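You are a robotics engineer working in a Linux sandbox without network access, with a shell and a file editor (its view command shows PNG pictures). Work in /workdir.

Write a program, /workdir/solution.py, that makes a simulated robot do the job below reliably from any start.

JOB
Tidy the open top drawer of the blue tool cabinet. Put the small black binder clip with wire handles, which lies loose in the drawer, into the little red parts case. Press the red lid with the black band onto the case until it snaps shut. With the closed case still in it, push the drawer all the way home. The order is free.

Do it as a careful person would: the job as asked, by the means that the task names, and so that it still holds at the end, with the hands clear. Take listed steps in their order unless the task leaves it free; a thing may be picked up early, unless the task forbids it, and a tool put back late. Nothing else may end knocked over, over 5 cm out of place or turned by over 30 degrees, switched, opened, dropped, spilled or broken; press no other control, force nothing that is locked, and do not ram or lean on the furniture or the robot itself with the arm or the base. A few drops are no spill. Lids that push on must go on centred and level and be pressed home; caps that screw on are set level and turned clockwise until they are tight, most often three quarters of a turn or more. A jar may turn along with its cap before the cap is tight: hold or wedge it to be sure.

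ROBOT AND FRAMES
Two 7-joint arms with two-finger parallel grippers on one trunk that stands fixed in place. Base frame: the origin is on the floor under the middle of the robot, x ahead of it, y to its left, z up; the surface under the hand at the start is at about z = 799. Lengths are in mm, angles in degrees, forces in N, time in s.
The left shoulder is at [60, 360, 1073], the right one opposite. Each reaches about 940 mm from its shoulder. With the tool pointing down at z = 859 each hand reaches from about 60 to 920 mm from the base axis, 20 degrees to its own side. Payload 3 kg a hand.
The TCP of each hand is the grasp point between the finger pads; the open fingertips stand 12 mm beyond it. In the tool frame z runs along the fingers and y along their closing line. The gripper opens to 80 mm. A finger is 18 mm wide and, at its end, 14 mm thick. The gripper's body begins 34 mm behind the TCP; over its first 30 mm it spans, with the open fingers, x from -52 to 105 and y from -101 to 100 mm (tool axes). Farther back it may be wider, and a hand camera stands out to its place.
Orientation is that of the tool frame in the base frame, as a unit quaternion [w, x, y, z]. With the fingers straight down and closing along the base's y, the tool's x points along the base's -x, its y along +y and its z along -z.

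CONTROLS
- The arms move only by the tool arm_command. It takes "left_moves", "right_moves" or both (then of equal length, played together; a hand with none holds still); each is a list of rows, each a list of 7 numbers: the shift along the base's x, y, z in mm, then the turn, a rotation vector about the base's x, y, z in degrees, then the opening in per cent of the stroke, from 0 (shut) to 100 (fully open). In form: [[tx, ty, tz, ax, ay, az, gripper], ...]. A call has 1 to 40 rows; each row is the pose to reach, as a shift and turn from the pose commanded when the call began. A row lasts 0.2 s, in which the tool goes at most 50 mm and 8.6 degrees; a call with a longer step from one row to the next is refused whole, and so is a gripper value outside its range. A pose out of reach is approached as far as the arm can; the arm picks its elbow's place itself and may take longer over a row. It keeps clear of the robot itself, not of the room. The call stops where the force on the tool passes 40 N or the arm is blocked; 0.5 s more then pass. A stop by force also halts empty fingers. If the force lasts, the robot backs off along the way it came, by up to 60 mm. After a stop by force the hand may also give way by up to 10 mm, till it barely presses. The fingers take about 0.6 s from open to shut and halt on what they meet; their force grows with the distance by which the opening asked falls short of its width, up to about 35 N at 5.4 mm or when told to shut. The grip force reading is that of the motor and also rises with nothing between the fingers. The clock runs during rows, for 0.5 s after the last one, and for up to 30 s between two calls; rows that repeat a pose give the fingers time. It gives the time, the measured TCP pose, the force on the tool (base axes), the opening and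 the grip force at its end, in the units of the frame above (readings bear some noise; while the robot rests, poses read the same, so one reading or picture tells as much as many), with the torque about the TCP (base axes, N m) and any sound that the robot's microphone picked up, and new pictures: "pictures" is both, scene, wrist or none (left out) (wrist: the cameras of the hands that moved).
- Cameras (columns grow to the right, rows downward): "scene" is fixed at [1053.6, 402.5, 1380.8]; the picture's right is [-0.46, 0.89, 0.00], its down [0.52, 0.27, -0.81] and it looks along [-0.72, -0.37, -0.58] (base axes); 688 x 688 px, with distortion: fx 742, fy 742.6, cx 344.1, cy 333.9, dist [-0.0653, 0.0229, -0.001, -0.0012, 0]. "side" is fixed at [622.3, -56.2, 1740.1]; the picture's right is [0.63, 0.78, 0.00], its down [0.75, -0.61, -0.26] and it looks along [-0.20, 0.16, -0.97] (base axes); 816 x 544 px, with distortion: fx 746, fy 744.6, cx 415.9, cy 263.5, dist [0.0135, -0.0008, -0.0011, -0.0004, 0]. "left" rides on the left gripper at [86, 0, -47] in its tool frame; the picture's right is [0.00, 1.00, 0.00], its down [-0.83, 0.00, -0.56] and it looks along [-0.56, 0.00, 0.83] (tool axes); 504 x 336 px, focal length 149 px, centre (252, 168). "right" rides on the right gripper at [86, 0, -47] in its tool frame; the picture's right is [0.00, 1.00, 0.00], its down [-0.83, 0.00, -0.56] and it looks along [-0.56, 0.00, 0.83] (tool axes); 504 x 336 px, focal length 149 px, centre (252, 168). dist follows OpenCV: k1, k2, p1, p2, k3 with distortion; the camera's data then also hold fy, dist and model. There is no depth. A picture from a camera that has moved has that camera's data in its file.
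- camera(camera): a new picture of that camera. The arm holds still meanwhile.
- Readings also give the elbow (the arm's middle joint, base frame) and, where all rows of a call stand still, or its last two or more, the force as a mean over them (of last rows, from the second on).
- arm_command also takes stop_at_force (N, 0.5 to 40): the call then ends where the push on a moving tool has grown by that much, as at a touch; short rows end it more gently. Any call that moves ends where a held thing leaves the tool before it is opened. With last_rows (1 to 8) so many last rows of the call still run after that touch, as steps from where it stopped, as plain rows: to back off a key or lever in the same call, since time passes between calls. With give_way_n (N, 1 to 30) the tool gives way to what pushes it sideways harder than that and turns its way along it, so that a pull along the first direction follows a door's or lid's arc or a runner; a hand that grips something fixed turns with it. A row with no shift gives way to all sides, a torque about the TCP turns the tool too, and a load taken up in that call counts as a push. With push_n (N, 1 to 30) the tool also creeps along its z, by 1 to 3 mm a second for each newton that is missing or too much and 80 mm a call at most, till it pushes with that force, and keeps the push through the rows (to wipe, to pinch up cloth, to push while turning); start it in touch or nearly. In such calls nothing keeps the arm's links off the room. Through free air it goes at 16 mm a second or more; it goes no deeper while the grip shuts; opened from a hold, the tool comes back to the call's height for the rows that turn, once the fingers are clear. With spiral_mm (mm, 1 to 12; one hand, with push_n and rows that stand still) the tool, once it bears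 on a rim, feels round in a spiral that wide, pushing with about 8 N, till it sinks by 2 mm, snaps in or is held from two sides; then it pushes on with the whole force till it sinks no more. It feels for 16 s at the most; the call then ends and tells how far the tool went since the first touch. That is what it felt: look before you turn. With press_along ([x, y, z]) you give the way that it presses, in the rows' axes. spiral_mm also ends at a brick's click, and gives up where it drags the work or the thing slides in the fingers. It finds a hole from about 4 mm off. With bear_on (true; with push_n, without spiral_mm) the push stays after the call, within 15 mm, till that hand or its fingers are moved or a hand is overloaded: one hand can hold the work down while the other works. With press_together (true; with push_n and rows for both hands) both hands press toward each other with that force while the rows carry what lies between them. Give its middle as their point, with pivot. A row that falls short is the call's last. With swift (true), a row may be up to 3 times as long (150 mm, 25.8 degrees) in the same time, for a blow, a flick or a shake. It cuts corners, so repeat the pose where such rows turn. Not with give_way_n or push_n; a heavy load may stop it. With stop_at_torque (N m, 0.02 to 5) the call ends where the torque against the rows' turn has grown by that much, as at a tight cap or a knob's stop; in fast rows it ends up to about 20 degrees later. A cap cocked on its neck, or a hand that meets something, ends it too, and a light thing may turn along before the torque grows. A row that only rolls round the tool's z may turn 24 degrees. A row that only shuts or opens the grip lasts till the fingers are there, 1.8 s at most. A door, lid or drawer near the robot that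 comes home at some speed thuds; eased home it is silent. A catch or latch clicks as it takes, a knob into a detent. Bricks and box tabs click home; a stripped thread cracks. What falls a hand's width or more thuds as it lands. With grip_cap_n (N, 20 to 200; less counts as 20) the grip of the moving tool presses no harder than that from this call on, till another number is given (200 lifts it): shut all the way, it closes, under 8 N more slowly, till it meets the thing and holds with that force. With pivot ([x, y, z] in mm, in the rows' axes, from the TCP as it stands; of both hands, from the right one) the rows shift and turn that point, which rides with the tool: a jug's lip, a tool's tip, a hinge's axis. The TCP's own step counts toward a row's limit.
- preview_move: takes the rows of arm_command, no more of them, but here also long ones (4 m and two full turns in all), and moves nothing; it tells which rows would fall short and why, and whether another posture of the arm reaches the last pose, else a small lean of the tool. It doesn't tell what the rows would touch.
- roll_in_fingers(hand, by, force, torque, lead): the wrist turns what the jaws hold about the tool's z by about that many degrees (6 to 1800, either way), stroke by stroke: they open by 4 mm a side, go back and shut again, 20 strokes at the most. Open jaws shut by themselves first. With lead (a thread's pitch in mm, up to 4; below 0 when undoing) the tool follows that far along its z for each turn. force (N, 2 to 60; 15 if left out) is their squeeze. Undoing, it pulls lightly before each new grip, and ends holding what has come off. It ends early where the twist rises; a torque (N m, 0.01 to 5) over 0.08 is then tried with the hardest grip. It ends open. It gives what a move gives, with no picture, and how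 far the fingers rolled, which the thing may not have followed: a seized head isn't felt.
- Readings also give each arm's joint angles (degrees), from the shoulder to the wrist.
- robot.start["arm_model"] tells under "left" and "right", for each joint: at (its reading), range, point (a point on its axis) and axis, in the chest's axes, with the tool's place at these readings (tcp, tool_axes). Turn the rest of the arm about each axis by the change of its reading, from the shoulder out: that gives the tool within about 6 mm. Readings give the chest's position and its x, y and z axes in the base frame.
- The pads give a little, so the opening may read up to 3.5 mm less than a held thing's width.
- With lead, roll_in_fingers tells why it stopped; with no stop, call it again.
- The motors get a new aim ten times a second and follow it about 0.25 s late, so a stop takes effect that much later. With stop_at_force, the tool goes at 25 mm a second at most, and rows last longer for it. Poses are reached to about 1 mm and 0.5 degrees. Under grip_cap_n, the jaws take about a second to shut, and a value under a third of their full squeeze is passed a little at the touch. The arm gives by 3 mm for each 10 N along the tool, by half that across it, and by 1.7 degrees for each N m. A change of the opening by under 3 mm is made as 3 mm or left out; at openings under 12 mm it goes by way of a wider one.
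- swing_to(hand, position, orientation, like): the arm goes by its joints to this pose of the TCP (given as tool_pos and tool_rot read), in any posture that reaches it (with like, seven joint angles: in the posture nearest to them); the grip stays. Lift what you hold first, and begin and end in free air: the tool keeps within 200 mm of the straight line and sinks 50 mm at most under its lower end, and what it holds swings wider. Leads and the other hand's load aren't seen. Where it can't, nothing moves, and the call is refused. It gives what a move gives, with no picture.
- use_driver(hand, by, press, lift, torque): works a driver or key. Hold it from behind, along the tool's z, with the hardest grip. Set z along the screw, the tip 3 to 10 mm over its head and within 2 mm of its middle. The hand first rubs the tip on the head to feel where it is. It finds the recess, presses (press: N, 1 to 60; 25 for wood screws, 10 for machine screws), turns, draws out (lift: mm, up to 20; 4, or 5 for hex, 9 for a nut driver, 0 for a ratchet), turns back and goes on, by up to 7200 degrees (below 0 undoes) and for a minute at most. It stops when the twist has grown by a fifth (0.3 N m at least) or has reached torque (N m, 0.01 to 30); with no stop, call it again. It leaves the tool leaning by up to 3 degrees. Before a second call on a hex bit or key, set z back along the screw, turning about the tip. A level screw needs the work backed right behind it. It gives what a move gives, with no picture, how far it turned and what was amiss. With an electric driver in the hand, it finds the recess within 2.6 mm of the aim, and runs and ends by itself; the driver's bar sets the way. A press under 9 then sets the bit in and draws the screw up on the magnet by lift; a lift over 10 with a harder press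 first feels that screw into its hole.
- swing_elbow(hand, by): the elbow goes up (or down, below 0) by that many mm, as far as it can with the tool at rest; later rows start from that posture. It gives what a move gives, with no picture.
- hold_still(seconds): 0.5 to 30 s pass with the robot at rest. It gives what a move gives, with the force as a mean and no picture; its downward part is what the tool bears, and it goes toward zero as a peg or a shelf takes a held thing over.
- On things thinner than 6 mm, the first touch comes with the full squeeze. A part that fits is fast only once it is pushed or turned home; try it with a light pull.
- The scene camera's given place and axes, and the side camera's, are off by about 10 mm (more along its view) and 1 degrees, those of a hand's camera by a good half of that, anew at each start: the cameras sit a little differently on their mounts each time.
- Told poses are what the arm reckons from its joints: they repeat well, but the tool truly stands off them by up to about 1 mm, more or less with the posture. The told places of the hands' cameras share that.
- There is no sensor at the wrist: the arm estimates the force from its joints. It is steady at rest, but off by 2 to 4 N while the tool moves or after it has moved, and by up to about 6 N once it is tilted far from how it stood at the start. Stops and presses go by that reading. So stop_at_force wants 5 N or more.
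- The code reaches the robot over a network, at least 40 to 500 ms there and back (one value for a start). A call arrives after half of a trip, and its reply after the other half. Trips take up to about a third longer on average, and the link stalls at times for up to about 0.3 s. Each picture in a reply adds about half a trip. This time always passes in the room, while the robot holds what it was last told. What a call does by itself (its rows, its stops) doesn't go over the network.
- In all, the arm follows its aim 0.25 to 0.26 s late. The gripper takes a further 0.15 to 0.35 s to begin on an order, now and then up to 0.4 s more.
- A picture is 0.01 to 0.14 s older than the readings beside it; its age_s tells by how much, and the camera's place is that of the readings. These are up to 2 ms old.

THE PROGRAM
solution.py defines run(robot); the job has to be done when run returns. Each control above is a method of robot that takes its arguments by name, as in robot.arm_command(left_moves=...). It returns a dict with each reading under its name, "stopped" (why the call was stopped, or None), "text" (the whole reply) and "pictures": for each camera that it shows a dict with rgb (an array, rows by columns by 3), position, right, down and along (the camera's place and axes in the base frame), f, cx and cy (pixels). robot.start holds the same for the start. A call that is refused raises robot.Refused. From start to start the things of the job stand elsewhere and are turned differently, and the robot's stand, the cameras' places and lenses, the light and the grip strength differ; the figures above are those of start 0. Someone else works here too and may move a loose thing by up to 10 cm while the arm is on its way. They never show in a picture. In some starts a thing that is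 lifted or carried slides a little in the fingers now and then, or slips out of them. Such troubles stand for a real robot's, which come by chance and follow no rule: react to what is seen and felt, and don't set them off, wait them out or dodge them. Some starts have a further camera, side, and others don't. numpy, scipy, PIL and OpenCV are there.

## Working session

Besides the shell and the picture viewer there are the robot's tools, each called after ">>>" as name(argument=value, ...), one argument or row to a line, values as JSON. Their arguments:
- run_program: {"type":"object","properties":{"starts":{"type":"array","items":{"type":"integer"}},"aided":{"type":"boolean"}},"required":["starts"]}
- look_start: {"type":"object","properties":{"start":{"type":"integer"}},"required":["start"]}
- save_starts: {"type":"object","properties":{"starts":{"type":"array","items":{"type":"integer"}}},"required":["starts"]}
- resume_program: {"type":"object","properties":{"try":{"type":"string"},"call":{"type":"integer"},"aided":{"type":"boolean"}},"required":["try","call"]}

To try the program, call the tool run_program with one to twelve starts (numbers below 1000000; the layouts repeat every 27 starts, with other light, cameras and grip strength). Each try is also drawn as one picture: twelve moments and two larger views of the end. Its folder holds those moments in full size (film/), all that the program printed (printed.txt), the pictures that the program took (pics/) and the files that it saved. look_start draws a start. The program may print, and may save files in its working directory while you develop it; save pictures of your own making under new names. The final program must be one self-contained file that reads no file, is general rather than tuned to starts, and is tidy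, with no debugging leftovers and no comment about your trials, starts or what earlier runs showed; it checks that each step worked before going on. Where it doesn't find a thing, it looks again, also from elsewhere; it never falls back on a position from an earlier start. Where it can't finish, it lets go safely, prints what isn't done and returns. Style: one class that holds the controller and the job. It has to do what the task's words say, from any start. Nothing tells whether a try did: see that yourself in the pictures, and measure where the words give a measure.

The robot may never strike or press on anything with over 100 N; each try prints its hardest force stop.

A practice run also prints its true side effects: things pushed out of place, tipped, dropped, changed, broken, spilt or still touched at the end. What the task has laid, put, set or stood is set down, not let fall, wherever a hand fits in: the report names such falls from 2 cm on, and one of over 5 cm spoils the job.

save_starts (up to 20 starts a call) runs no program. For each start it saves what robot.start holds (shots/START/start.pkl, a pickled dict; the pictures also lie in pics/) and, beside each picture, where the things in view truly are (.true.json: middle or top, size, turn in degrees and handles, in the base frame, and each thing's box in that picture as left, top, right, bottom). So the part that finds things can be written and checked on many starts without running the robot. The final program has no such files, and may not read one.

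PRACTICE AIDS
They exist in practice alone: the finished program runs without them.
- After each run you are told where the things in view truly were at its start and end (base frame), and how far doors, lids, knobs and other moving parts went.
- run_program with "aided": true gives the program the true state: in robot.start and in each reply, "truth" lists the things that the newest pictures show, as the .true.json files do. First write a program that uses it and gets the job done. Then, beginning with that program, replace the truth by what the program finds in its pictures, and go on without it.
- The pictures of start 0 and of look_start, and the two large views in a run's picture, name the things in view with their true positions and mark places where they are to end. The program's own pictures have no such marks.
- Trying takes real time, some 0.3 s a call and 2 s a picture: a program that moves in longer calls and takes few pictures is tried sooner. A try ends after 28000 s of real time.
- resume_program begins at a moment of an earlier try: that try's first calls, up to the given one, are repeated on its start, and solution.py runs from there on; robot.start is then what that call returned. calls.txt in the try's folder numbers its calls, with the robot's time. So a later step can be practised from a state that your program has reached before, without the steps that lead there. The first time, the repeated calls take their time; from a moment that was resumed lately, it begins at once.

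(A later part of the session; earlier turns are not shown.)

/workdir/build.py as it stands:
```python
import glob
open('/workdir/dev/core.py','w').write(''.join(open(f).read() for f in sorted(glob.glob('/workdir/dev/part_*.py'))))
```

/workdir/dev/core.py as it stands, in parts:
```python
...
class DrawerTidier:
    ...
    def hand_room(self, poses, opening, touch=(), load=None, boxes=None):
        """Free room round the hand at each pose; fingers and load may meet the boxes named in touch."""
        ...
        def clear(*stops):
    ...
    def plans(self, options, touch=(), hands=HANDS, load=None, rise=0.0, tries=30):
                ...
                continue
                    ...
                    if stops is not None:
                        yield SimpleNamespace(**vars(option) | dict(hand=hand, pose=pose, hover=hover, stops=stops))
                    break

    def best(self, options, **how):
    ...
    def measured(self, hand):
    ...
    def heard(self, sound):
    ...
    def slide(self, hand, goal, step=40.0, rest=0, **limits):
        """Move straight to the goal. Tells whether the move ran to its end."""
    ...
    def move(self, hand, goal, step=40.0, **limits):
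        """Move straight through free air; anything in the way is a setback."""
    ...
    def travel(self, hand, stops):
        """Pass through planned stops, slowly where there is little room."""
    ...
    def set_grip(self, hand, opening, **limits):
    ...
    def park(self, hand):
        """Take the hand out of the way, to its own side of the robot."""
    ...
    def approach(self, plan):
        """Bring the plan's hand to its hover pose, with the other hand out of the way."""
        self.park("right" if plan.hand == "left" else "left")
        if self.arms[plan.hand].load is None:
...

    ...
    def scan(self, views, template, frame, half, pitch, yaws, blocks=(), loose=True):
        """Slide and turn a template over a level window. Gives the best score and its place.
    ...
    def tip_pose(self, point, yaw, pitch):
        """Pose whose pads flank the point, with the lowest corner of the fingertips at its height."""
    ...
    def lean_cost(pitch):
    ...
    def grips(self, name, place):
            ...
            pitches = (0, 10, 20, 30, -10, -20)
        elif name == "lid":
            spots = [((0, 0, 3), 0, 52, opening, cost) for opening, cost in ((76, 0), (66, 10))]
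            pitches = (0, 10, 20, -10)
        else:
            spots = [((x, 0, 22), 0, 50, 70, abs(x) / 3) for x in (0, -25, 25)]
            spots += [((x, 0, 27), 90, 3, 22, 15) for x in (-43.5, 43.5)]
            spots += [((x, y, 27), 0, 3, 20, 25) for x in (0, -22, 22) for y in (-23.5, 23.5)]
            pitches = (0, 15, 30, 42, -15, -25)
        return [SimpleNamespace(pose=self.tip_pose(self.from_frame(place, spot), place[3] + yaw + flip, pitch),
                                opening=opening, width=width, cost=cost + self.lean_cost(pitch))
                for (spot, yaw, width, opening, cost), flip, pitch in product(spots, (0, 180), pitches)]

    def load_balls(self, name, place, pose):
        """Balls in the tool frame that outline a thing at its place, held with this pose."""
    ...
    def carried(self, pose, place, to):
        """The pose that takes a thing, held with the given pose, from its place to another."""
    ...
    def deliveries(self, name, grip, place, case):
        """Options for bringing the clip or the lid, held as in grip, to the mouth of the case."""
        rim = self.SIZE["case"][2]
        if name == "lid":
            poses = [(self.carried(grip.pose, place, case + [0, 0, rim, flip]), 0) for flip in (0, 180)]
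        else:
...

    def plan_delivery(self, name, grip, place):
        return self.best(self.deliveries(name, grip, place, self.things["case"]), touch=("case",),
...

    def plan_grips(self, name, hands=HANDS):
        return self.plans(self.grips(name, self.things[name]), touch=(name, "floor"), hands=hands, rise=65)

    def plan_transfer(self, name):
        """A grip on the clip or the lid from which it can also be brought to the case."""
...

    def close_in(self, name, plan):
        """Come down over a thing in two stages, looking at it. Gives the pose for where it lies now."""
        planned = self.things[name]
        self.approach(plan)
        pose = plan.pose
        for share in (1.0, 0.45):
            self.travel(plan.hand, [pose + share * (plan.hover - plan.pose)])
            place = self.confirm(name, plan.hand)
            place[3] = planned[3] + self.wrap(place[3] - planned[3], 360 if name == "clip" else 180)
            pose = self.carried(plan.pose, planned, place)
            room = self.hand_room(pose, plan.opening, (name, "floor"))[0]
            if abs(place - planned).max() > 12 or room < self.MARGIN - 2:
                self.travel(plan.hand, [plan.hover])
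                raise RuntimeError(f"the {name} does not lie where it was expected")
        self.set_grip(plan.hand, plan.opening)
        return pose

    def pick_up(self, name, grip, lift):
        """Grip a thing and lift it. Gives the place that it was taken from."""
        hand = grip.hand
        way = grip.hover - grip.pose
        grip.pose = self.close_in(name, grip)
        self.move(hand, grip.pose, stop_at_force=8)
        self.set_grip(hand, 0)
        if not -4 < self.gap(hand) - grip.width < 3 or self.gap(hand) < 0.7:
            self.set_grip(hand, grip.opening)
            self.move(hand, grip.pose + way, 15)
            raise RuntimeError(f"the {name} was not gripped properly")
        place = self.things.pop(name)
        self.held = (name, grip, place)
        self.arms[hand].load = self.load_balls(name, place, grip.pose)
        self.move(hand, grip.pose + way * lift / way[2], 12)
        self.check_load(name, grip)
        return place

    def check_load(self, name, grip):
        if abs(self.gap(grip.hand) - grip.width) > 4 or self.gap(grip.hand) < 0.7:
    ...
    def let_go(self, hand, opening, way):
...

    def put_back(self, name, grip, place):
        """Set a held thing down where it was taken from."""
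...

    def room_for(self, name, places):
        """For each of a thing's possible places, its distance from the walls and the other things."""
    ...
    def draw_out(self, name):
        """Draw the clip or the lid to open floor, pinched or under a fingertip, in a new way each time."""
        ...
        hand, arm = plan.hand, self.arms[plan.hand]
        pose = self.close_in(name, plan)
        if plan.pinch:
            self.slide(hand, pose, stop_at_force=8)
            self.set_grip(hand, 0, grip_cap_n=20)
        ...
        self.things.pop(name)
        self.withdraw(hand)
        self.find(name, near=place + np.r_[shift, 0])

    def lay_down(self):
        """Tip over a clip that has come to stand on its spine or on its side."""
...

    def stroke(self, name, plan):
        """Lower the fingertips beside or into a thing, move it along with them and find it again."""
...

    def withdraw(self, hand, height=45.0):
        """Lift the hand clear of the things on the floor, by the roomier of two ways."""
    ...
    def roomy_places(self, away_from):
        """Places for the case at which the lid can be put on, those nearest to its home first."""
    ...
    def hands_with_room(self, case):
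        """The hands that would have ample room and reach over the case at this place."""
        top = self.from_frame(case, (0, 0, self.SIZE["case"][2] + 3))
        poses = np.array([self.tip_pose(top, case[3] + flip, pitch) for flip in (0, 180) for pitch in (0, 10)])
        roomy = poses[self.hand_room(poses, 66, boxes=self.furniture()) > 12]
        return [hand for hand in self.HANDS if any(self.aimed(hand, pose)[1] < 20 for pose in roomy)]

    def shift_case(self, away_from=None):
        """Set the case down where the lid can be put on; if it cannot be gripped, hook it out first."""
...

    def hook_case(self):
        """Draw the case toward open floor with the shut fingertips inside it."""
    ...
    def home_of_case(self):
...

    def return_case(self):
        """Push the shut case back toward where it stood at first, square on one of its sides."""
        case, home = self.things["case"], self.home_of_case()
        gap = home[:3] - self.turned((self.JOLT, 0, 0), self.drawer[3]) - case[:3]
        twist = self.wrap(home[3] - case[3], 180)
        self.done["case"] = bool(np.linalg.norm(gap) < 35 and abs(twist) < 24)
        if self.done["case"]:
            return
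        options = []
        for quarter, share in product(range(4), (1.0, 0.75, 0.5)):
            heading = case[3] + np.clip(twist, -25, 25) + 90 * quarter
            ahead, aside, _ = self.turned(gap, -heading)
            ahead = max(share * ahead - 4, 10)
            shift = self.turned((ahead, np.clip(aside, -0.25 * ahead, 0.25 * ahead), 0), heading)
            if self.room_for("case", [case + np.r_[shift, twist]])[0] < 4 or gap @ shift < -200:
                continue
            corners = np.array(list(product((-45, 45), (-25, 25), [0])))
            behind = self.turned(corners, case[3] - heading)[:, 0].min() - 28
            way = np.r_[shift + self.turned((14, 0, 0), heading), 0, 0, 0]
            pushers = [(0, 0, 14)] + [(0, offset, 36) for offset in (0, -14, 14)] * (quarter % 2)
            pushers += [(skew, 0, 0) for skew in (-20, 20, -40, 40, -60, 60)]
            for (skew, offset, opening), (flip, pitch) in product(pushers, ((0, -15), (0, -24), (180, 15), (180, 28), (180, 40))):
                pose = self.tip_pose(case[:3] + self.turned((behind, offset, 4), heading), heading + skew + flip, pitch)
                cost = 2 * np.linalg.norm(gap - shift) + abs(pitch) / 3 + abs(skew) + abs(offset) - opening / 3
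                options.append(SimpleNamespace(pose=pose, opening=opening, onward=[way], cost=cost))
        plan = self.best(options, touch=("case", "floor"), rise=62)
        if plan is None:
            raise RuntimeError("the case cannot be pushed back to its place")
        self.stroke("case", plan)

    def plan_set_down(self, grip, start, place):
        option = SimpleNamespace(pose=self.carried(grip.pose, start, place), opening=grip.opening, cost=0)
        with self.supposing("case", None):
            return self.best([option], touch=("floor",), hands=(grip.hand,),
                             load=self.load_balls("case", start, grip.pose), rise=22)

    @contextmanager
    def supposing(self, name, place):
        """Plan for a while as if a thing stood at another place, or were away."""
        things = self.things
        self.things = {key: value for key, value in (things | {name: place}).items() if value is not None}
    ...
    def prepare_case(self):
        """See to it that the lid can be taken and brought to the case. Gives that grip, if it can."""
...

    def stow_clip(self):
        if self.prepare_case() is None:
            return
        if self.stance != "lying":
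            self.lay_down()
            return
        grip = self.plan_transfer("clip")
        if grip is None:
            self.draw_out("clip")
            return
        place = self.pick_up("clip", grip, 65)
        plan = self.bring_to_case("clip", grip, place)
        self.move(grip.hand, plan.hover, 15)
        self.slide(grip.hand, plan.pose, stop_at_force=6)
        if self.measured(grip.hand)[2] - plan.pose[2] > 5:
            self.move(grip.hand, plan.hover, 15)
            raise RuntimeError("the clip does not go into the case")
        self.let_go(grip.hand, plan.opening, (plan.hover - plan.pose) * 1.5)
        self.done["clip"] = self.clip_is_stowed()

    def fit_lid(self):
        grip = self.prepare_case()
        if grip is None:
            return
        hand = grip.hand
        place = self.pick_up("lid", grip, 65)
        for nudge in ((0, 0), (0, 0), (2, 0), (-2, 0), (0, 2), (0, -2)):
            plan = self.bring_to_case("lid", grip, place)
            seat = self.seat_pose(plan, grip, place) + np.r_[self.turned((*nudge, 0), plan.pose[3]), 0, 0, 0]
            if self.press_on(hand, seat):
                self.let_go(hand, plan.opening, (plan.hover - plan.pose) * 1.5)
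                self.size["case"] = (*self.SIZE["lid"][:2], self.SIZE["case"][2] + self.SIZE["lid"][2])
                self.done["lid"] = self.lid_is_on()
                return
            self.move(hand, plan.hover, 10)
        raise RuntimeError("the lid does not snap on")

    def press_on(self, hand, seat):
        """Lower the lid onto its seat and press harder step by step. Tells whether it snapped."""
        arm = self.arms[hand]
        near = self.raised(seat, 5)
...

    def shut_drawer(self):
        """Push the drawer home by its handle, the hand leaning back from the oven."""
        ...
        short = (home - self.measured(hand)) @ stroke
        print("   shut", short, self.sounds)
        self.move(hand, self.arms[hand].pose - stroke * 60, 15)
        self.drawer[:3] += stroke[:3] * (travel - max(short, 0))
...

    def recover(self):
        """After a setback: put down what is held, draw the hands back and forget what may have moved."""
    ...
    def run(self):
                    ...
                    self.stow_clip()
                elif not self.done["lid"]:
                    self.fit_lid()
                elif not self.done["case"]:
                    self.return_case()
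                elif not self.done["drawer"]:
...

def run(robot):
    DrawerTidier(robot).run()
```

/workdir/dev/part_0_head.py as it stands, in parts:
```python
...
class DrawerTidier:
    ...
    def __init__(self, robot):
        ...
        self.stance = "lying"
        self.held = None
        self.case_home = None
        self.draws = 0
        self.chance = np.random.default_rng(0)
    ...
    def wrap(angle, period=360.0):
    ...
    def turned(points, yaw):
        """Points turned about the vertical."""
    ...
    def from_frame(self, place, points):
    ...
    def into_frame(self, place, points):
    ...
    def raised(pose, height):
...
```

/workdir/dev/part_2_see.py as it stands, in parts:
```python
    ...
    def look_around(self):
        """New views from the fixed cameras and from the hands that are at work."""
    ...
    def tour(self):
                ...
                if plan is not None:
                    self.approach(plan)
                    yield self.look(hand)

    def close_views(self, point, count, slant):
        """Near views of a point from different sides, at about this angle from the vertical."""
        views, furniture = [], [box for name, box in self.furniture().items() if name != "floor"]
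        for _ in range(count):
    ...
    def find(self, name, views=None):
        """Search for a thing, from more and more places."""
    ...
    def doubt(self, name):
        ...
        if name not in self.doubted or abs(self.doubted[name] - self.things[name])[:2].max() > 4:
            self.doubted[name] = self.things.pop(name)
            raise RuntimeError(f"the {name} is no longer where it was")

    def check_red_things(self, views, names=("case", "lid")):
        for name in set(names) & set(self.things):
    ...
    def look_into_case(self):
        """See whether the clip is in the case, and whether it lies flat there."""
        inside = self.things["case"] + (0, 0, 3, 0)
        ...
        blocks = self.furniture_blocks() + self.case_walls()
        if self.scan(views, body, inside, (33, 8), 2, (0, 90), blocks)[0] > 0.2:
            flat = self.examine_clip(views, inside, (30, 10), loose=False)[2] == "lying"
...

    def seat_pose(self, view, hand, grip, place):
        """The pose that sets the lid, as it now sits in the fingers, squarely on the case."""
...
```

```bash
cd /workdir && grep -v "press\|views\|heard\|in hand" runs/014_start31/log.txt | sed 's/  */ /g; s/ 799\.//' | cut -c1-170 | head -40; echo; grep -v "press\|views\|heard\|in hand" runs/014_start7/log.txt | sed 's/  */ /g; s/ 799\.//' | cut -c1-170 | head -30; for f in runs/01[0-4]_start*/log.txt; do grep -m1 "\] start" $f | sed "s|^.*start|$(echo $f | cut -d/ -f2)|; s/  */ /g"; done | sort -t_ -k2 -u
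```

```text
[0 t=0] start clip [ 69. 116. 21.] case [ 238. -124. -10.] lid [ 132. -150. 90.]
[25 t=42] pinch clip [ 69. 116. 21.] left [ 71.7 115.6 812.5 -169. 0. 0. ] open 80.0 by [ 65. -112.6 0. ]
[38 t=68] found clip [134. 2. 20.] lying
[38 t=68] pick case left [ 213.4 -119.7 833. -10. 0. 0. ] w 50
[50 t=88] found case [214. -76. -30.] 
[50 t=88] pick clip left [140.2 -14.9 814. -70. 0. 0. ] w 32
[59 t=103] over case [214. -76. -30.] [ 198.4 -67. 853. -210. 0. 0. ]
[64 t=109] clip [803.0, 820.0] [ 3.6 -0.2 0. ]
[64 t=109] pick lid left [ 132. -150. 814. -90. 0. 0.] w 52
[73 t=123] over case [214. -76. -30.] [214. -76. 854. -30. 0. 0.]
[84 t=137] lid [839.0, 853.0] [ 0. 0. 0. 180.]
[84 t=137] stroke case [214. -76. -30.] left [134.8 -62. 816.9 -10. -15. 0. ] open 14 by [ 32.7 -10.9 0. ]
[93 t=147] found case [223. -85. -30.] 
[93 t=147] stroke case [223. -85. -30.] left [143.8 -71. 816.9 -10. -15. 0. ] open 14 by [23.2 -6.6 0. ]
[102 t=156] found case [225. -85. -30.] 
[102 t=156] stroke case [225. -85. -30.] left [145.8 -71. 816.9 -10. -15. 0. ] open 14 by [23.2 -6.6 0. ]
[111 t=164] found case [226. -84. -31.] 
[111 t=164] stroke case [226. -84. -31.] left [146.7 -70. 816.9 -10. -15. 0. ] open 14 by [23.2 -6.6 0. ]
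[120 t=173] found case [227. -84. -31.] 
[120 t=173] stroke case [227. -84. -31.] left [147.7 -70. 816.9 -10. -15. 0. ] open 14 by [23.2 -6.6 0. ]
[129 t=182] found case [228. -84. -31.] 
[129 t=182] stroke case [228. -84. -31.] left [148.7 -70. 816.9 -10. -15. 0. ] open 14 by [23.2 -6.6 0. ]
[138 t=190] found case [229. -84. -32.] 
[138 t=190] stroke case [229. -84. -32.] left [149.6 -70. 816.9 -10. -15. 0. ] open 14 by [23.2 -6.6 0. ]
[149 t=202] found case [230. -84. -32.] 
[149 t=202] stroke case [230. -84. -32.] left [150.6 -70. 816.9 -10. -15. 0. ] open 14 by [23.2 -6.6 0. ]
[158 t=211] found case [231. -84. -32.] 
[158 t=211] stroke case [231. -84. -32.] left [151.6 -70. 816.9 -10. -15. 0. ] open 14 by [23.2 -6.6 0. ]
[167 t=219] found case [232. -84. -32.] 
[167 t=219] stroke case [232. -84. -32.] left [152.6 -70. 816.9 -10. -15. 0. ] open 14 by [23.2 -6.6 0. ]
[176 t=228] found case [233. -85. -32.] 
[176 t=228] stroke case [233. -85. -32.] left [153.6 -71. 816.9 -10. -15. 0. ] open 14 by [23.2 -6.6 0. ]
[185 t=236] found case [234. -85. -32.] 
[185 t=236] stroke case [234. -85. -32.] left [154.6 -71. 816.9 -10. -15. 0. ] open 14 by [23.2 -6.6 0. ]
[194 t=245] found case [235. -86. -32.] 
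[194 t=245] stroke case [235. -86. -32.] left [155.6 -72. 816.9 -10. -15. 0. ] open 14 by [23.2 -6.6 0. ]
[203 t=254] found case [237. -86. -31.] 
[203 t=254] stroke case [237. -86. -31.] left [157.7 -72. 816.9 -10. -15. 0. ] open 14 by [23.2 -6.6 0. ]
[212 t=262] found case [238. -86. -32.] 
[212 t=262] stroke case [238. -86. -32.] left [158.6 -72. 816.9 -10. -15. 0. ] open 14 by [23.2 -6.6 0. ]

[0 t=0] start clip [ 33. 260.9 44. ] case [235.9 215. 60. ] lid [ 132. -149.2 90. ]
[26 t=56] pick case left [214.2 177.3 838. -30. 0. 0. ] w 3
[40 t=85] found case [200.6 215. 60. ] 
[40 t=85] drag clip [ 33. 260.9 44. ] left [ 41.1 190.5 829.8 0. 45. 0. ] open 80.0 by [ 35. -60.6 0. ]
[49 t=103] found clip [ 35.8 253.9 44. ] lying
[49 t=103] drag clip [ 35.8 253.9 44. ] left [ 48.5 183.6 828.9 -165. -15. 0. ] open 80.0 by [ 99.6 -83.6 0. ]
[60 t=127] found clip [ 39.4 250.3 45. ] lying
[60 t=127] drag clip [ 39.4 250.3 45. ] left [ 52.5 180.1 828.9 -165. -15. 0. ] open 80.0 by [ 99.6 -83.6 0. ]
[69 t=143] found clip [ 39.4 250.3 45. ] lying
[69 t=143] drag clip [ 39.4 250.3 45. ] left [ 37.7 195.9 824.8 -15. 45. 0. ] open 80.0 by [ 53.6 -45. 0. ]
[78 t=161] found clip [ 47.8 241.8 47. ] lying
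[78 t=161] drag clip [ 47.8 241.8 47. ] left [ 80.1 192.9 822. -150. 0. 0. ] open 80.0 by [ 65. -112.6 0. ]
[89 t=185] found clip [113.6 130.8 41. ] lying
[89 t=185] pick clip left [ 125.4 117.2 814. -229. 0. 0. ] w 32
[98 t=202] over case [201.3 214.3 60. ] [ 209.7 228.8 854.6 -120. 12. 0. ]
[103 t=208] clip [803.0, 844.0] [-15.1 -2.2 0. ]
[104 t=208] found clip [ 195.6 200.1 -207. ] side
[104 t=208] lay down side
[104 t=208] pick case left [ 200.5 212.9 834.9 -120. 15. 0. ] w 50
[117 t=231] found case [211.2 119.5 50. ] 
[117 t=231] lay down side
[117 t=231] stroke clip [ 195.6 200.1 -207. ] left [ 180.2 169.8 833.4 -237. 0. 0. ] open 0 by [25. 49. 0.]
setback: the clip does not lie where it was expected
[120 t=237] found case [211.2 119.5 50. ] 
[121 t=237] found lid [ 132. -149.2 90. ] 
[122 t=237] found clip [ 202.7 106.8 -219. ] lying
[122 t=237] pick case left [ 210.2 118.3 834.9 -130. 15. 0. ] w 50
[134 t=267] found case [199.2 215. 60. ] 
[134 t=267] pick clip left [ 213.4 120. 815.4 -129. 10. 0. ] w 32
setback: the clip does not lie where it was expected
011_start1 clip [ 81.1 156.3 177. ] case [ 216.8 -105.4 -93. ] lid [ 132. -150.6 90. ]
011_start10 clip [ 265. 186. -147.] case [ 219. -12. -129.] lid [ 132. -150. 90.]
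011_start15 clip [227.5 247.5 -55. ] case [ 62. -35.4 133. ] lid [ 132. -150.6 90. ]
013_start17 clip [ 79.7 -27.6 202. ] case [260. -35.4 73. ] lid [ 132. -150.6 90. ]
011_start19 clip [ 29.5 -59.4 176. ] case [201.3 87. 167. ] lid [ 132. -149.2 90. ]
011_start2 clip [100. 62. -40.] case [257. 155. 124.] lid [ 132. -150. 90.]
014_start31 clip [ 69. 116. 21.] case [ 238. -124. -10.] lid [ 132. -150. 90.]
014_start33 clip [ 188.6 -2.1 -178. ] case [ 97.3 79.2 -10. ] lid [ 132.7 -149.9 90. ]
014_start38 clip [194.2 197.3 173. ] case [162.4 59.4 -3. ] lid [ 132. -150.6 90. ]
014_start39 clip [50.7 41. 2. ] case [182.9 44.5 30. ] lid [ 132.7 -149.9 90. ]
014_start40 clip [ 94. 114. -177.] case [254. 125. 5.] lid [ 132. -150. 90.]
014_start41 clip [230.3 159.8 -24. ] case [151.8 48.8 55. ] lid [ 132. -150.6 90. ]
014_start43 clip [ 76.1 -46.7 114. ] case [259.3 -7.8 1. ] lid [ 132. -150.6 90. ]
014_start45 clip [ 217. -28. -172.] case [167. 180. -31.] lid [ 132. -150. 90.]
011_start5 clip [ 39. 127. -160.] case [ 245. -213. -108.] lid [ 132. -150. 90.]
011_start7 clip [ 33. 260.9 44. ] case [235.9 215. 60. ] lid [ 132. -149.2 90. ]
011_start8 clip [209. 165. 111.] case [ 100. 242. -147.] lid [ 132. -150. 90.]
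013_start9 clip [243. 121.6 215. ] case [ 66.2 226.3 -39. ] lid [ 131.3 -149.9 90. ]
```

```bash
cd /workdir && python3 - <<'E'
p='/workdir/dev/part_3_job.py'; s=open(p).read()
def rep(a,b,n=1):
    global s
    assert s.count(a)>=1,a
    s=s.replace(a,b)
def between(a,b,new):
    global s
    i=s.index(a); j=s.index(b,i); s=s[:i]+new+s[j:]
rep('''            spots += [((x, 0, 27), 90, 3, 22, 15) for x in (-43.5, 43.5)]
            spots += [((x, y, 27), 0, 3, 20, 25) for x in (0, -22, 22) for y in (-23.5, 23.5)]
''','''            if not self.done["lid"]:
                spots += [((x, 0, 27), 90, 3, 22, 15) for x in (-43.5, 43.5)]
                spots += [((x, y, 27), 0, 3, 20, 25) for x in (0, -22, 22) for y in (-23.5, 23.5)]
''')
between('        rim = self.SIZE["case"][2]\n','    def plan_delivery','''        if name == "lid":
            poses = [self.carried(grip.pose, place, case + (0, 0, self.RIM, flip)) for flip in (0, 180)]
        else:
            ahead = np.sign(self.into_frame(grip.pose[:4], place[:3])[0])
            spot = (ahead * (self.CLIP_BODY_Y - 3), 0, self.RIM + 2.5)
            poses = [self.tip_pose(self.from_frame(case + (0, 0, 0, flip), spot), case[3] + flip, grip.pose[4])
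                     for flip in (0, 180)]
        return [SimpleNamespace(pose=pose, opening=grip.width + 12, cost=0) for pose in poses]

''')
rep('''        return self.plans(self.grips(name, self.things[name]), touch=(name, "floor"), hands=hands, rise=65)
''','''        support = "floor" if self.things[name][2] == self.FLOOR else "case"
        return self.plans(self.grips(name, self.things[name]), touch=(name, support), hands=hands, rise=65)
''')
between('    def close_in(self','    def pick_up','''    def close_in(self, name, plan):
        """Come down over a thing in two stages, looking at it. Gives the pose for where it lies now."""
        planned = self.things[name]
        self.approach(plan)
        pose = plan.pose
        for share in (1.0, 0.45):
            self.travel(plan.hand, [pose + share * (plan.hover - plan.pose)])
            place = self.confirm(name, self.look(plan.hand))
            place[3] = planned[3] + self.wrap(place[3] - planned[3], 360 if name == "clip" else 180)
            pose = self.carried(plan.pose, planned, place)
            if abs(place - planned).max() > 12 or self.hand_room(pose, plan.opening, plan.touch)[0] < self.MARGIN - 2:
                self.travel(plan.hand, [plan.hover])
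                raise RuntimeError(f"the {name} does not lie where it was expected")
        self.set_grip(plan.hand, plan.opening)
        return pose

''')
between('    def pick_up','    def check_load','''    def pick_up(self, name, grip, lift):
        """Grip a thing and lift it. Gives the place that it was taken from."""
        hand = grip.hand
        way = grip.hover - grip.pose
        grip.pose = self.close_in(name, grip)
        place = self.things.pop(name)
        if self.slide(hand, grip.pose, stop_at_force=8):
            self.set_grip(hand, 0)
        if not -4 < self.gap(hand) - grip.width < 3 or self.gap(hand) < 0.7:
            self.set_grip(hand, grip.opening)
            self.move(hand, grip.pose + way, 15)
            raise RuntimeError(f"the {name} was not gripped properly")
        self.held = (name, grip, place)
        self.arms[hand].load = self.load_balls(name, place, grip.pose)
        self.move(hand, grip.pose + way * lift / way[2], 12)
        self.check_load(name, grip)
        return place

''')
between('    def put_back','    def room_for','''    def put_down(self, name, grip, place):
        """Set a held thing down where it was taken from, or on the nearest free floor."""
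        shifts = self.turned(list(product(range(-120, 121, 30), range(-120, 121, 30), [0])), self.drawer[3])
        places = np.array([np.r_[place[:2] + shift[:2], self.FLOOR, place[3]] for shift in shifts])
        free = self.room_for(name, places) > 4
        plan = self.plan_set_down(name, grip, place, places[free], np.linalg.norm(shifts[free], axis=1))
        if plan is None:
            raise RuntimeError(f"there is no way to put the {name} down")
        self.set_down(plan)

    def plan_set_down(self, name, grip, start, places, costs):
        options = [SimpleNamespace(pose=self.carried(grip.pose, start, place), opening=grip.opening, cost=cost)
                   for place, cost in zip(places, costs)]
        with self.supposing(name, None):
            return self.best(options, touch=("floor",), hands=(grip.hand,),
                             load=self.load_balls(name, start, grip.pose), rise=22)

    def set_down(self, plan):
        self.approach(plan)
        self.slide(plan.hand, plan.pose, stop_at_force=6)
        self.let_go(plan.hand, plan.opening, (plan.hover - plan.pose) * 2.5)

    def bring_to_case(self, name, grip, place):
        """Carry the held thing to just over the case, following the case if it is moved. Gives plan and view."""
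        for _ in range(3):
            planned = self.things["case"]
            plan = self.plan_delivery(name, grip, place)
            if plan is None:
                break
            self.approach(plan)
            self.check_load(name, grip)
            view = self.look(grip.hand)
            case = self.confirm("case", view)
            case[3] = planned[3] + self.wrap(case[3] - planned[3], 180)
            if abs(case - planned).max() < 5:
                plan.pose, plan.hover = (self.carried(pose, planned, case) for pose in (plan.pose, plan.hover))
                return plan, view
        raise RuntimeError(f"the case cannot be reached with the {name} in hand")

''')
rep('''        pose = self.close_in(name, plan)
        if plan.pinch:''','''        pose = self.close_in(name, plan)
        del self.things[name]
        if plan.pinch:''')
rep('''        self.things.pop(name)
        self.withdraw(hand)
        self.find(name, near=place + np.r_[shift, 0])
''','''        self.withdraw(hand)
''')
between('    def stroke(self','    def withdraw','''    def tuck_in(self):
        """Sweep the fingertips over the case from either end, so that a clip that sticks out falls flat."""
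        for end in (1, -1):
            case = self.things["case"]
            way = np.r_[self.turned((-72 * end, 0, 0), case[3]), 0, 0, 0]
            start = self.from_frame(case, (70 * end, 0, self.RIM + 4))
            plan = self.best([SimpleNamespace(pose=self.tip_pose(start, case[3] + yaw, pitch), opening=0, onward=[way],
                                              cost=yaw % 180 / 9 + self.lean_cost(pitch))
                              for yaw, pitch in product(range(0, 360, 45), (0, 15, -15))], touch=("case",), rise=35)
            if plan is not None:
                self.approach(plan)
                self.set_grip(plan.hand, 0)
                self.move(plan.hand, plan.pose, stop_at_force=8)
                self.slide(plan.hand, plan.pose + way, 6)
                self.withdraw(plan.hand, 35)

    def stroke(self, name, plan):
        """Lower the fingertips beside or into a thing and move it along with them."""
        pose, way = self.close_in(name, plan), plan.onward[0]
        del self.things[name]
        if self.slide(plan.hand, pose, stop_at_force=8):
            self.slide(plan.hand, pose + way, 6)
            self.slide(plan.hand, self.arms[plan.hand].pose - 7 * way / np.linalg.norm(way))
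        self.withdraw(plan.hand, 60)

''')
rep("def withdraw(self, hand, height=45.0):","def withdraw(self, hand, height=55.0):")
rep('''        top = self.from_frame(case, (0, 0, self.SIZE["case"][2] + 3))
        poses = np.array([self.tip_pose(top, case[3] + flip, pitch) for flip in (0, 180) for pitch in (0, 10)])
''','''        top = self.from_frame(case, (0, 0, self.RIM + 3))
        poses = np.array([self.tip_pose(top, case[3] + flip, pitch) for flip in (0, 180) for pitch in (0, 10, 20, -10)])
''')
between('    def shift_case','    def hook_case','''    def carry_case(self, places, costs):
        """Set the case down at the cheapest of the places that a hand can bring it to. Tells whether there was one."""
        start = self.things["case"]
        places = [np.r_[place[:3], start[3] + self.wrap(place[3] - start[3], 180)] for place in places]
        plans = [(grip, self.plan_set_down("case", grip, start, places, costs))
                 for grip in islice(self.plan_grips("case"), 6 if places else 0)]
        grips = sorted(((grip.cost / 2 + plan.cost, grip) for grip, plan in plans if plan), key=lambda entry: entry[0])
        if grips:
            grip = grips[0][1]
            plan = self.plan_set_down("case", grip, self.pick_up("case", grip, 22), places, costs)
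            if plan is None:
                raise RuntimeError("there is no way to set the case down")
            self.set_down(plan)
        return bool(grips)

    def shift_case(self, away_from=None):
        """Set the case down where the lid can be put on; if it cannot be gripped, hook it out first."""
        places = list(islice(self.roomy_places(away_from), 5))
        if not self.carry_case(places, 15 * np.arange(len(places))):
            self.hook_case()

''')
between('    def return_case','    @contextmanager','''    def return_case(self):
        """Bring the shut case back to where it stood at first: carried if a hand has room there, else pushed."""
        case, home = self.things["case"], self.home_of_case()
        home[:3] -= self.turned((self.JOLT, 0, 0), self.drawer[3])
        gap, twist = home[:3] - case[:3], self.wrap(home[3] - case[3], 180)
        off = np.linalg.norm(gap)
        self.done["case"] = bool(off < 33 and abs(twist) < 22)
        if self.done["case"]:
            return
        places = home + np.array(list(product(range(-96, 97, 8), range(-96, 97, 8), [0], (0, -14, 14))))
        places = places[self.room_for("case", places) > 4]
        gaps = np.linalg.norm((places - home)[:, :2], axis=1)
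        costs = gaps + abs(places[:, 3] - home[3]) / 2
        nearer = gaps < (off - 12 if abs(twist) < 22 else 96)
        if not (self.carry_case(places[gaps < 28], costs[gaps < 28]) or self.push_case(gap, twist)
                or self.carry_case(places[nearer], costs[nearer])):
            self.done["case"] = bool(off < 44 and abs(twist) < 28)
            if not self.done["case"]:
                raise RuntimeError("the case cannot be brought back to its place")

    def push_case(self, gap, twist):
        """Push the shut case over a gap, square on one of its sides. Tells whether a hand had room for that."""
        case = self.things["case"]
        corners = np.array(list(product((-45, 45), (-25, 25), [0])))
        options = []
        for quarter, share in product(range(4), (1.0, 0.75, 0.5)):
            heading = case[3] + np.clip(twist, -25, 25) + 90 * quarter
            ahead, aside, _ = self.turned(gap, -heading)
            ahead = max(share * ahead - 4, 10)
            shift = self.turned((ahead, np.clip(aside, -0.25 * ahead, 0.25 * ahead), 0), heading)
            gain = np.linalg.norm(gap) - np.linalg.norm(gap - shift)
            if self.room_for("case", [case + np.r_[shift, twist]])[0] < 4 or gain < (7 if abs(twist) < 22 else -7):
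                continue
            behind = self.turned(corners, case[3] - heading)[:, 0].min() - 28
            way = np.r_[shift + self.turned((16, 0, 0), heading), 0, 0, 0]
            pushers = [(0, 0, 14)] + [(0, offset, 36) for offset in (0, -14, 14)] * (quarter % 2)
            pushers += [(skew, 0, 0) for skew in (-20, 20, -40, 40, -60, 60, -90, 90)]
            for (skew, offset, opening), (flip, pitch) in product(pushers, ((0, -15), (0, -24), (180, 15), (180, 28), (180, 40))):
                pose = self.tip_pose(case[:3] + self.turned((behind, offset, 4), heading), heading + skew + flip, pitch)
                cost = abs(pitch) / 3 + abs(skew) + abs(offset) - opening / 3 - 3 * gain
                options.append(SimpleNamespace(pose=pose, opening=opening, onward=[way], cost=cost))
        plan = self.best(options, touch=("case", "floor"), rise=62, tries=60)
        if plan is not None:
            self.stroke("case", plan)
        return plan is not None

''')
between('    def stow_clip','    def shut_drawer','''    def stow_clip(self):
        if self.prepare_case() is None:
            return
        grip = self.plan_transfer("clip") if self.stance == "lying" else None
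        if grip is None:
            self.draw_out("clip") if self.stance == "lying" else self.lay_down()
            return
        self.lifted = True
        plan, _ = self.bring_to_case("clip", grip, self.pick_up("clip", grip, 55))
        self.move(grip.hand, plan.hover, 15)
        self.slide(grip.hand, plan.pose, stop_at_force=6)
        if self.measured(grip.hand)[2] - plan.pose[2] > 5:
            self.move(grip.hand, plan.hover, 15)
            raise RuntimeError("the clip does not go into the case")
        self.let_go(grip.hand, plan.opening, (plan.hover - plan.pose) * 1.5)

    def fit_lid(self):
        grip = self.prepare_case()
        if grip is None:
            return
        hand = grip.hand
        place = self.pick_up("lid", grip, 55 if self.things["lid"][2] == self.FLOOR else 28)
        for nudge in ((0, 0), (0, 0), (2, 0), (-2, 0), (0, 2), (0, -2)):
            plan, view = self.bring_to_case("lid", grip, place)
            seat = self.seat_pose(view, hand, grip, place) + np.r_[self.turned((*nudge, 0), plan.pose[3]), 0, 0, 0]
            if self.press_on(hand, seat):
                self.let_go(hand, plan.opening, (plan.hover - plan.pose) * 1.5)
                self.check_lid()
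                return
            self.move(hand, plan.hover, 10)
        raise RuntimeError("the lid does not snap on")

    def check_lid(self):
        """After the snap: see that the lid sits on the case, which from then on counts as one thing with it."""
        self.find("lid")
        if self.things["lid"][2] > self.FLOOR:
            self.things["case"] = self.things.pop("lid") - (0, 0, self.RIM, 0)
            self.size["case"] = np.add(self.SIZE["lid"], (0, 0, self.RIM))
            self.done["lid"] = True

    def press_on(self, hand, seat):
        """Lower the lid onto its seat and press harder step by step. Tells whether it snapped."""
        arm = self.arms[hand]
        near = self.raised(seat, 5)
        self.move(hand, self.raised(seat, 22), 15)
        self.sounds.clear()
        if self.slide(hand, near, 3, stop_at_force=6):
            self.slide(hand, arm.pose + near - self.measured(hand))
            self.slide(hand, self.raised(arm.pose, -14), 2, stop_at_force=5)
        touch = self.measured(hand)
        if touch[2] > near[2]:
            self.move(hand, self.raised(seat, 28), 10)
            self.stance, self.done["clip"] = "jammed", False
            raise RuntimeError("something sticks out of the case")
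        for _ in range(10):
            drift = np.r_[(self.measured(hand) - touch)[:2], 0, 0, 0, 0]
            if not self.slide(hand, self.raised(arm.pose - drift, -3), 1.5, rest=2) or self.heard("snap"):
                break
        self.slide(hand, self.raised(self.measured(hand), 0.5), 5)
        return self.heard("snap")

''')
rep('''        self.approach(plan)
        self.move(hand, plan.pose, 15)
        lead''','''        self.approach(plan)
        self.move(hand, plan.pose, 15)
        self.done["case"] = False
        self.check_red_things(self.look_around())
        self.done["case"] = True
        lead''')
rep('''        print("   shut", short, self.sounds)
''','')
between('    def recover','def run(robot)','''    def free_hands(self):
        """Put down whatever is still held."""
        for hand, arm in self.arms.items():
            if arm.load is not None and self.gap(hand) > 0.7:
                self.put_down(*self.held)
            arm.load = None

    def take_stock(self):
        """Find again whatever has been handled, or has moved."""
        if "case" not in self.things and not self.done["case"]:
            self.find("case")
        if "lid" not in self.things and not self.done["lid"]:
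            self.find("lid")
        if "clip" not in self.things and not self.done["clip"]:
            if self.stance == "jammed":
                self.tuck_in()
            if not (self.lifted and self.look_into_case()):
                self.find("clip")

    def step(self):
        """Do the next thing that the job needs."""
        if self.case_home is None:
            self.survey()
        self.free_hands()
        self.take_stock()
        if not self.done["clip"]:
            if "clip" in self.things:
                self.stow_clip()
        elif not self.done["lid"]:
            self.fit_lid()
        elif not self.done["case"]:
            self.return_case()
        else:
            self.shut_drawer()

    def run(self):
        for _ in range(30):
            try:
                self.step()
            except (RuntimeError, self.robot.Refused) as setback:
                print("Setback:", setback)
            if self.done["drawer"]:
                break
        print(self.done)


''')
open(p,'w').write(s)
p='/workdir/dev/part_2_see.py'; s=open(p).read()
between('        if self.scan(views, body, inside','    def seat_pose','''        if self.scan(views, body, inside, (33, 8), 2, (0, 90), blocks)[0] < 0.2:
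            return False
        self.done["clip"] = self.examine_clip(views, inside, (30, 10), loose=False)[2] == "lying"
        self.stance = "lying" if self.done["clip"] else "jammed"
        return True

''')
rep('''"""See whether the clip is in the case, and whether it lies flat there."""''','''"""Tells whether the clip is in the case. It counts as stowed if it lies flat there."""''')
open(p,'w').write(s)
p='/workdir/dev/part_1_robot.py'; s=open(p).read()
rep('''                        yield SimpleNamespace(**vars(option) | dict(hand=hand, pose=pose, hover=hover, stops=stops))''','''                        yield SimpleNamespace(**vars(option) | dict(hand=hand, pose=pose, hover=hover, stops=stops,
                                                                    touch=touch))''')
rep('''self.park("right" if plan.hand == "left" else "left")''','self.park(self.OTHER[plan.hand])')
open(p,'w').write(s)
p='/workdir/dev/part_0_head.py'; s=open(p).read()
rep("        self.held = None\n","        self.held = None\n        self.lifted = False\n")
open(p,'w').write(s)
E
cat > dev/aided.py <<'E'
import sys,pickle,time,traceback
from core import *
np.set_printoptions(precision=1,suppress=True,linewidth=160,legacy='1.25')
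NAMES={'binder clip':'clip','red fuse case':'case','fuse case lid':'lid'}
class Rec:
    """records all replies"""
    def __init__(s,robot):
        s.r=robot; s.start=robot.start; s.Refused=robot.Refused; s.T={}; s.log=[]; s.rec('start',{},robot.start)
    def rec(s,n,k,r):
        for t in r.get('truth') or []: s.T[t['name']]=t
        s.log.append((n,k,r,dict(s.T)))
        for l in r['text'].split('\n'):
            if 'leant' in l or l.startswith('heard'): print('   [%d] !!'%(len(s.log)-1),l)
        if r.get('stopped') and 'as was asked' not in r['stopped']: print('   [%d] !!'%(len(s.log)-1),r['stopped'][:130])
        return r
    def __getattr__(s,n): return lambda **k: s.rec(n,k,getattr(s.r,n)(**k))
class Logged(DrawerTidier):
    """the real controller; truth (if any) is only printed"""
    def where(s,p): return np.r_[s.into_frame(s.drawer,p[:3]),s.wrap(p[3]-s.drawer[3]),p[4:]]
    def say(s,*a): print('[%d t=%.0f]'%(len(s.robot.log)-1,s.reading['time']),*a)
    def err(s,name,p):
        t=s.robot.T.get([k for k,v in NAMES.items() if v==name][0])
        if t is None or p is None: return ''
        return 'err %s z%d tilt %d'%(np.r_[p[:2]-t['centre'][:2],s.wrap(p[3]-t['yaw'],360 if name=='clip' else 180)].round().astype(int),t['foot_top_z'][0],t['tilt'])
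    def survey(s):
        super().survey(); s.say('surveyed',s.drawer,round(s.face),len(s.marks),'home',s.case_home)
    def find_drawer(s,v):
        super().find_drawer(v); s.say('drawer',s.drawer,round(s.face))
    def look(s,cam):
        f=s.face; v=super().look(cam)
        if f!=s.face: s.say('DRAWER SLID',round(f-s.face,1))
        return v
    def sight(s,name,views):
        s.last=None; r=super().sight(name,views); s.say('found' if r else 'NOT FOUND',name,s.where(s.things[name])[[0,1,3]] if r else '',s.stance if name=='clip' else '',s.last,s.err(name,s.things.get(name))); return r
    def examine_clip(s,views,frame,half,loose=True):
        R=[(*s.locate_clip(views,frame,half,st,loose=loose),st) for st in s.STANCES]; s.last=' '.join('%.2f'%r[0] for r in R)
        return max(R,key=lambda r:r[0])
    def locate_red(s,*a):
        r=super().locate_red(*a); s.last='%.2f'%r[0]; return r
    def locate_clip(s,*a,**k):
        r=super().locate_clip(*a,**k); s.sc=getattr(s,'sc',[])[-1:]+['%.2f'%r[0]]; s.last=s.sc; return r
    def doubt(s,name):
        s.say('DOUBT',name,s.last,s.err(name,s.things[name])); return super().doubt(name)
    def confirm(s,name,view):
        p=super().confirm(name,view); s.say('  conf',name,s.last,s.err(name,p)); return p
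    def look_into_case(s):
        s.last=None; r=super().look_into_case(); s.say('in case',r,s.stance,s.last,s.robot.T.get('binder clip',{}).get('foot_top_z','')); return r
    def pick_up(s,name,grip,*a):
        s.say('pick',name,grip.hand,s.where(grip.pose),'w',grip.width); return super().pick_up(name,grip,*a)
    def close_in(s,name,plan):
        if hasattr(plan,'onward'): s.say({True:'pinch',False:'drag',None:'stroke'}[getattr(plan,'pinch',None)],name,s.where(s.things[name])[[0,1,3]],plan.hand,s.where(plan.pose),'open',plan.opening,'by',s.turned(plan.onward[0][:3],-s.drawer[3]))
        return super().close_in(name,plan)
    def seat_pose(s,view,hand,grip,place):
        p=super().seat_pose(view,hand,grip,place); q=s.carried(grip.pose,place,s.things['case']+(0,0,40,0)); s.say('  seat',s.where(p),'vs blind',s.turned((p-q)[:3],-p[3])); return p
    def press_on(s,hand,seat):
        r=super().press_on(hand,seat); s.say('  pressed',r,(s.measured(hand)-seat)[:3]); return r
    def set_down(s,plan):
        s.say('set down',s.where(plan.pose)); return super().set_down(plan)
    def tuck_in(s):
        s.say('TUCK IN'); return super().tuck_in()
    def shut_drawer(s):
        s.say('shut'); return super().shut_drawer()
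def go(robot,cls=Logged):
    import contextlib
    rec=Rec(robot); t0=time.process_time()
    with open('log.txt','w',buffering=1) as f, contextlib.redirect_stdout(f):
        try: cls(rec).run()
        except Exception: traceback.print_exc(file=sys.stdout)
    T=open('log.txt').read()
    print(T.strip().split('\n')[-1][:150],'| setbacks',T.count('Setback'),'leant',T.count('leant'),'cpu %.0f s'%(time.process_time()-t0))
    pickle.dump(rec.log,open('log.pkl','wb'))
E
cat > solution.py <<'E'
import sys; sys.path.insert(0,'/workdir/dev')
import aided
def run(robot): aided.go(robot)
E
python3 build.py; python3 -c "
import sys; sys.path.insert(0,'dev'); import aided"; df -h /workdir | tail -1; du -sh runs
```

```text
/dev/vda        252G  2.8G   79G   4% /
1.3G	runs
```

>>> run_program(
  starts=[0,1],
  aided=true,
)

```text
start 0: the program ran to its end; ended at 334 s after 165 calls; force stops 1, the hardest at 40 N; side effects: none; picture: runs/015_start0/film.png
truly, at the start (base frame, mm): binder clip middle [525.0, 198.0, 807.0], turned -166.0 degrees; red fuse case middle [736.0, 120.0, 819.0], turned -170.0 degrees; top tool cabinet drawer middle [531.0, 105.0, 841.0], slid to 330.0 (shut 0.0, open 375.0); lab oven heat dial middle [558.0, -148.0, 1032.0], turned to 0.0 degrees (shut 0.0, open 270.0); lab oven door middle [681.0, -49.0, 1315.0], turned to 0.0 degrees (shut 0.0, open 110.0); fuse case lid middle [445.0, -21.0, 806.0], turned 45.0 degrees
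truly, at the end (base frame, mm): red fuse case middle [955.0, -101.0, 819.0], turned -170.0 degrees; top tool cabinet drawer middle [764.0, -128.0, 841.0], slid to 0.0 (shut 0.0, open 375.0); lab oven heat dial middle [558.0, -148.0, 1032.0], turned to 0.0 degrees (shut 0.0, open 270.0); second tool cabinet drawer middle [764.0, -128.0, 694.0], slid to 0.0 (shut 0.0, open 375.0); fuse case lid middle [955.0, -101.0, 846.0], turned 9.0 degrees; lab oven door middle [681.0, -49.0, 1315.0], turned to 0.0 degrees (shut 0.0, open 110.0); third tool cabinet drawer middle [764.0, -128.0, 547.0], slid to 0.0 (shut 0.0, open 375.0)
truly, parts that move: top tool cabinet drawer slides from 0 (shut) to 375 (open) mm: 330 at the start, 0 to 330.4 on the way, 0 at the end; lab oven heat dial turns from 0 (shut) to 270 (open) degrees: 0 at the start, 0 to 0 on the way, 0 at the end; lab oven door turns from 0 (shut) to 110 (open) degrees: 0 at the start, 0 to 0 on the way, 0 at the end; second tool cabinet drawer slides from 0 (shut) to 375 (open) mm: 0 at the start, 0 to 0 on the way, 0 at the end; third tool cabinet drawer slides from 0 (shut) to 375 (open) mm: 0 at the start, 0 to 0 on the way, 0 at the end
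{'clip': True, 'lid': True, 'case': True, 'drawer': True} | setbacks 0 leant 0 cpu 57 s

start 1: the program ran to its end; ended at 312 s after 170 calls; force stops 0; side effects: none; picture: runs/015_start1/film.png
truly, at the start (base frame, mm): binder clip middle [626.0, 161.0, 807.0], turned 132.0 degrees; red fuse case middle [537.0, -120.0, 819.0], turned -138.0 degrees; top tool cabinet drawer middle [531.0, 35.0, 841.0], slid to 330.0 (shut 0.0, open 375.0); lab oven heat dial middle [558.0, -218.0, 1032.0], turned to -0.0 degrees (shut 0.0, open 270.0); lab oven door middle [681.0, -120.0, 1315.0], turned to 0.0 degrees (shut 0.0, open 110.0); fuse case lid middle [445.0, -92.0, 806.0], turned 45.0 degrees
truly, at the end (base frame, mm): red fuse case middle [764.0, -341.0, 819.0], turned -138.0 degrees; top tool cabinet drawer middle [764.0, -199.0, 841.0], slid to 0.0 (shut 0.0, open 375.0); lab oven heat dial middle [558.0, -218.0, 1032.0], turned to -0.0 degrees (shut 0.0, open 270.0); second tool cabinet drawer middle [764.0, -199.0, 694.0], slid to 0.0 (shut 0.0, open 375.0); fuse case lid middle [764.0, -341.0, 846.0], turned 42.0 degrees; lab oven door middle [681.0, -120.0, 1315.0], turned to 0.0 degrees (shut 0.0, open 110.0); third tool cabinet drawer middle [764.0, -199.0, 547.0], slid to 0.0 (shut 0.0, open 375.0)
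truly, parts that move: top tool cabinet drawer slides from 0 (shut) to 375 (open) mm: 330 at the start, -0 to 330 on the way, 0 at the end; lab oven heat dial turns from 0 (shut) to 270 (open) degrees: -0 at the start, -0 to -0 on the way, -0 at the end; lab oven door turns from 0 (shut) to 110 (open) degrees: 0 at the start, 0 to 0 on the way, 0 at the end; second tool cabinet drawer slides from 0 (shut) to 375 (open) mm: 0 at the start, 0 to 0 on the way, 0 at the end; third tool cabinet drawer slides from 0 (shut) to 375 (open) mm: 0 at the start, 0 to 0 on the way, 0 at the end
{'clip': True, 'lid': True, 'case': True, 'drawer': True} | setbacks 0 leant 0 cpu 40 s
```

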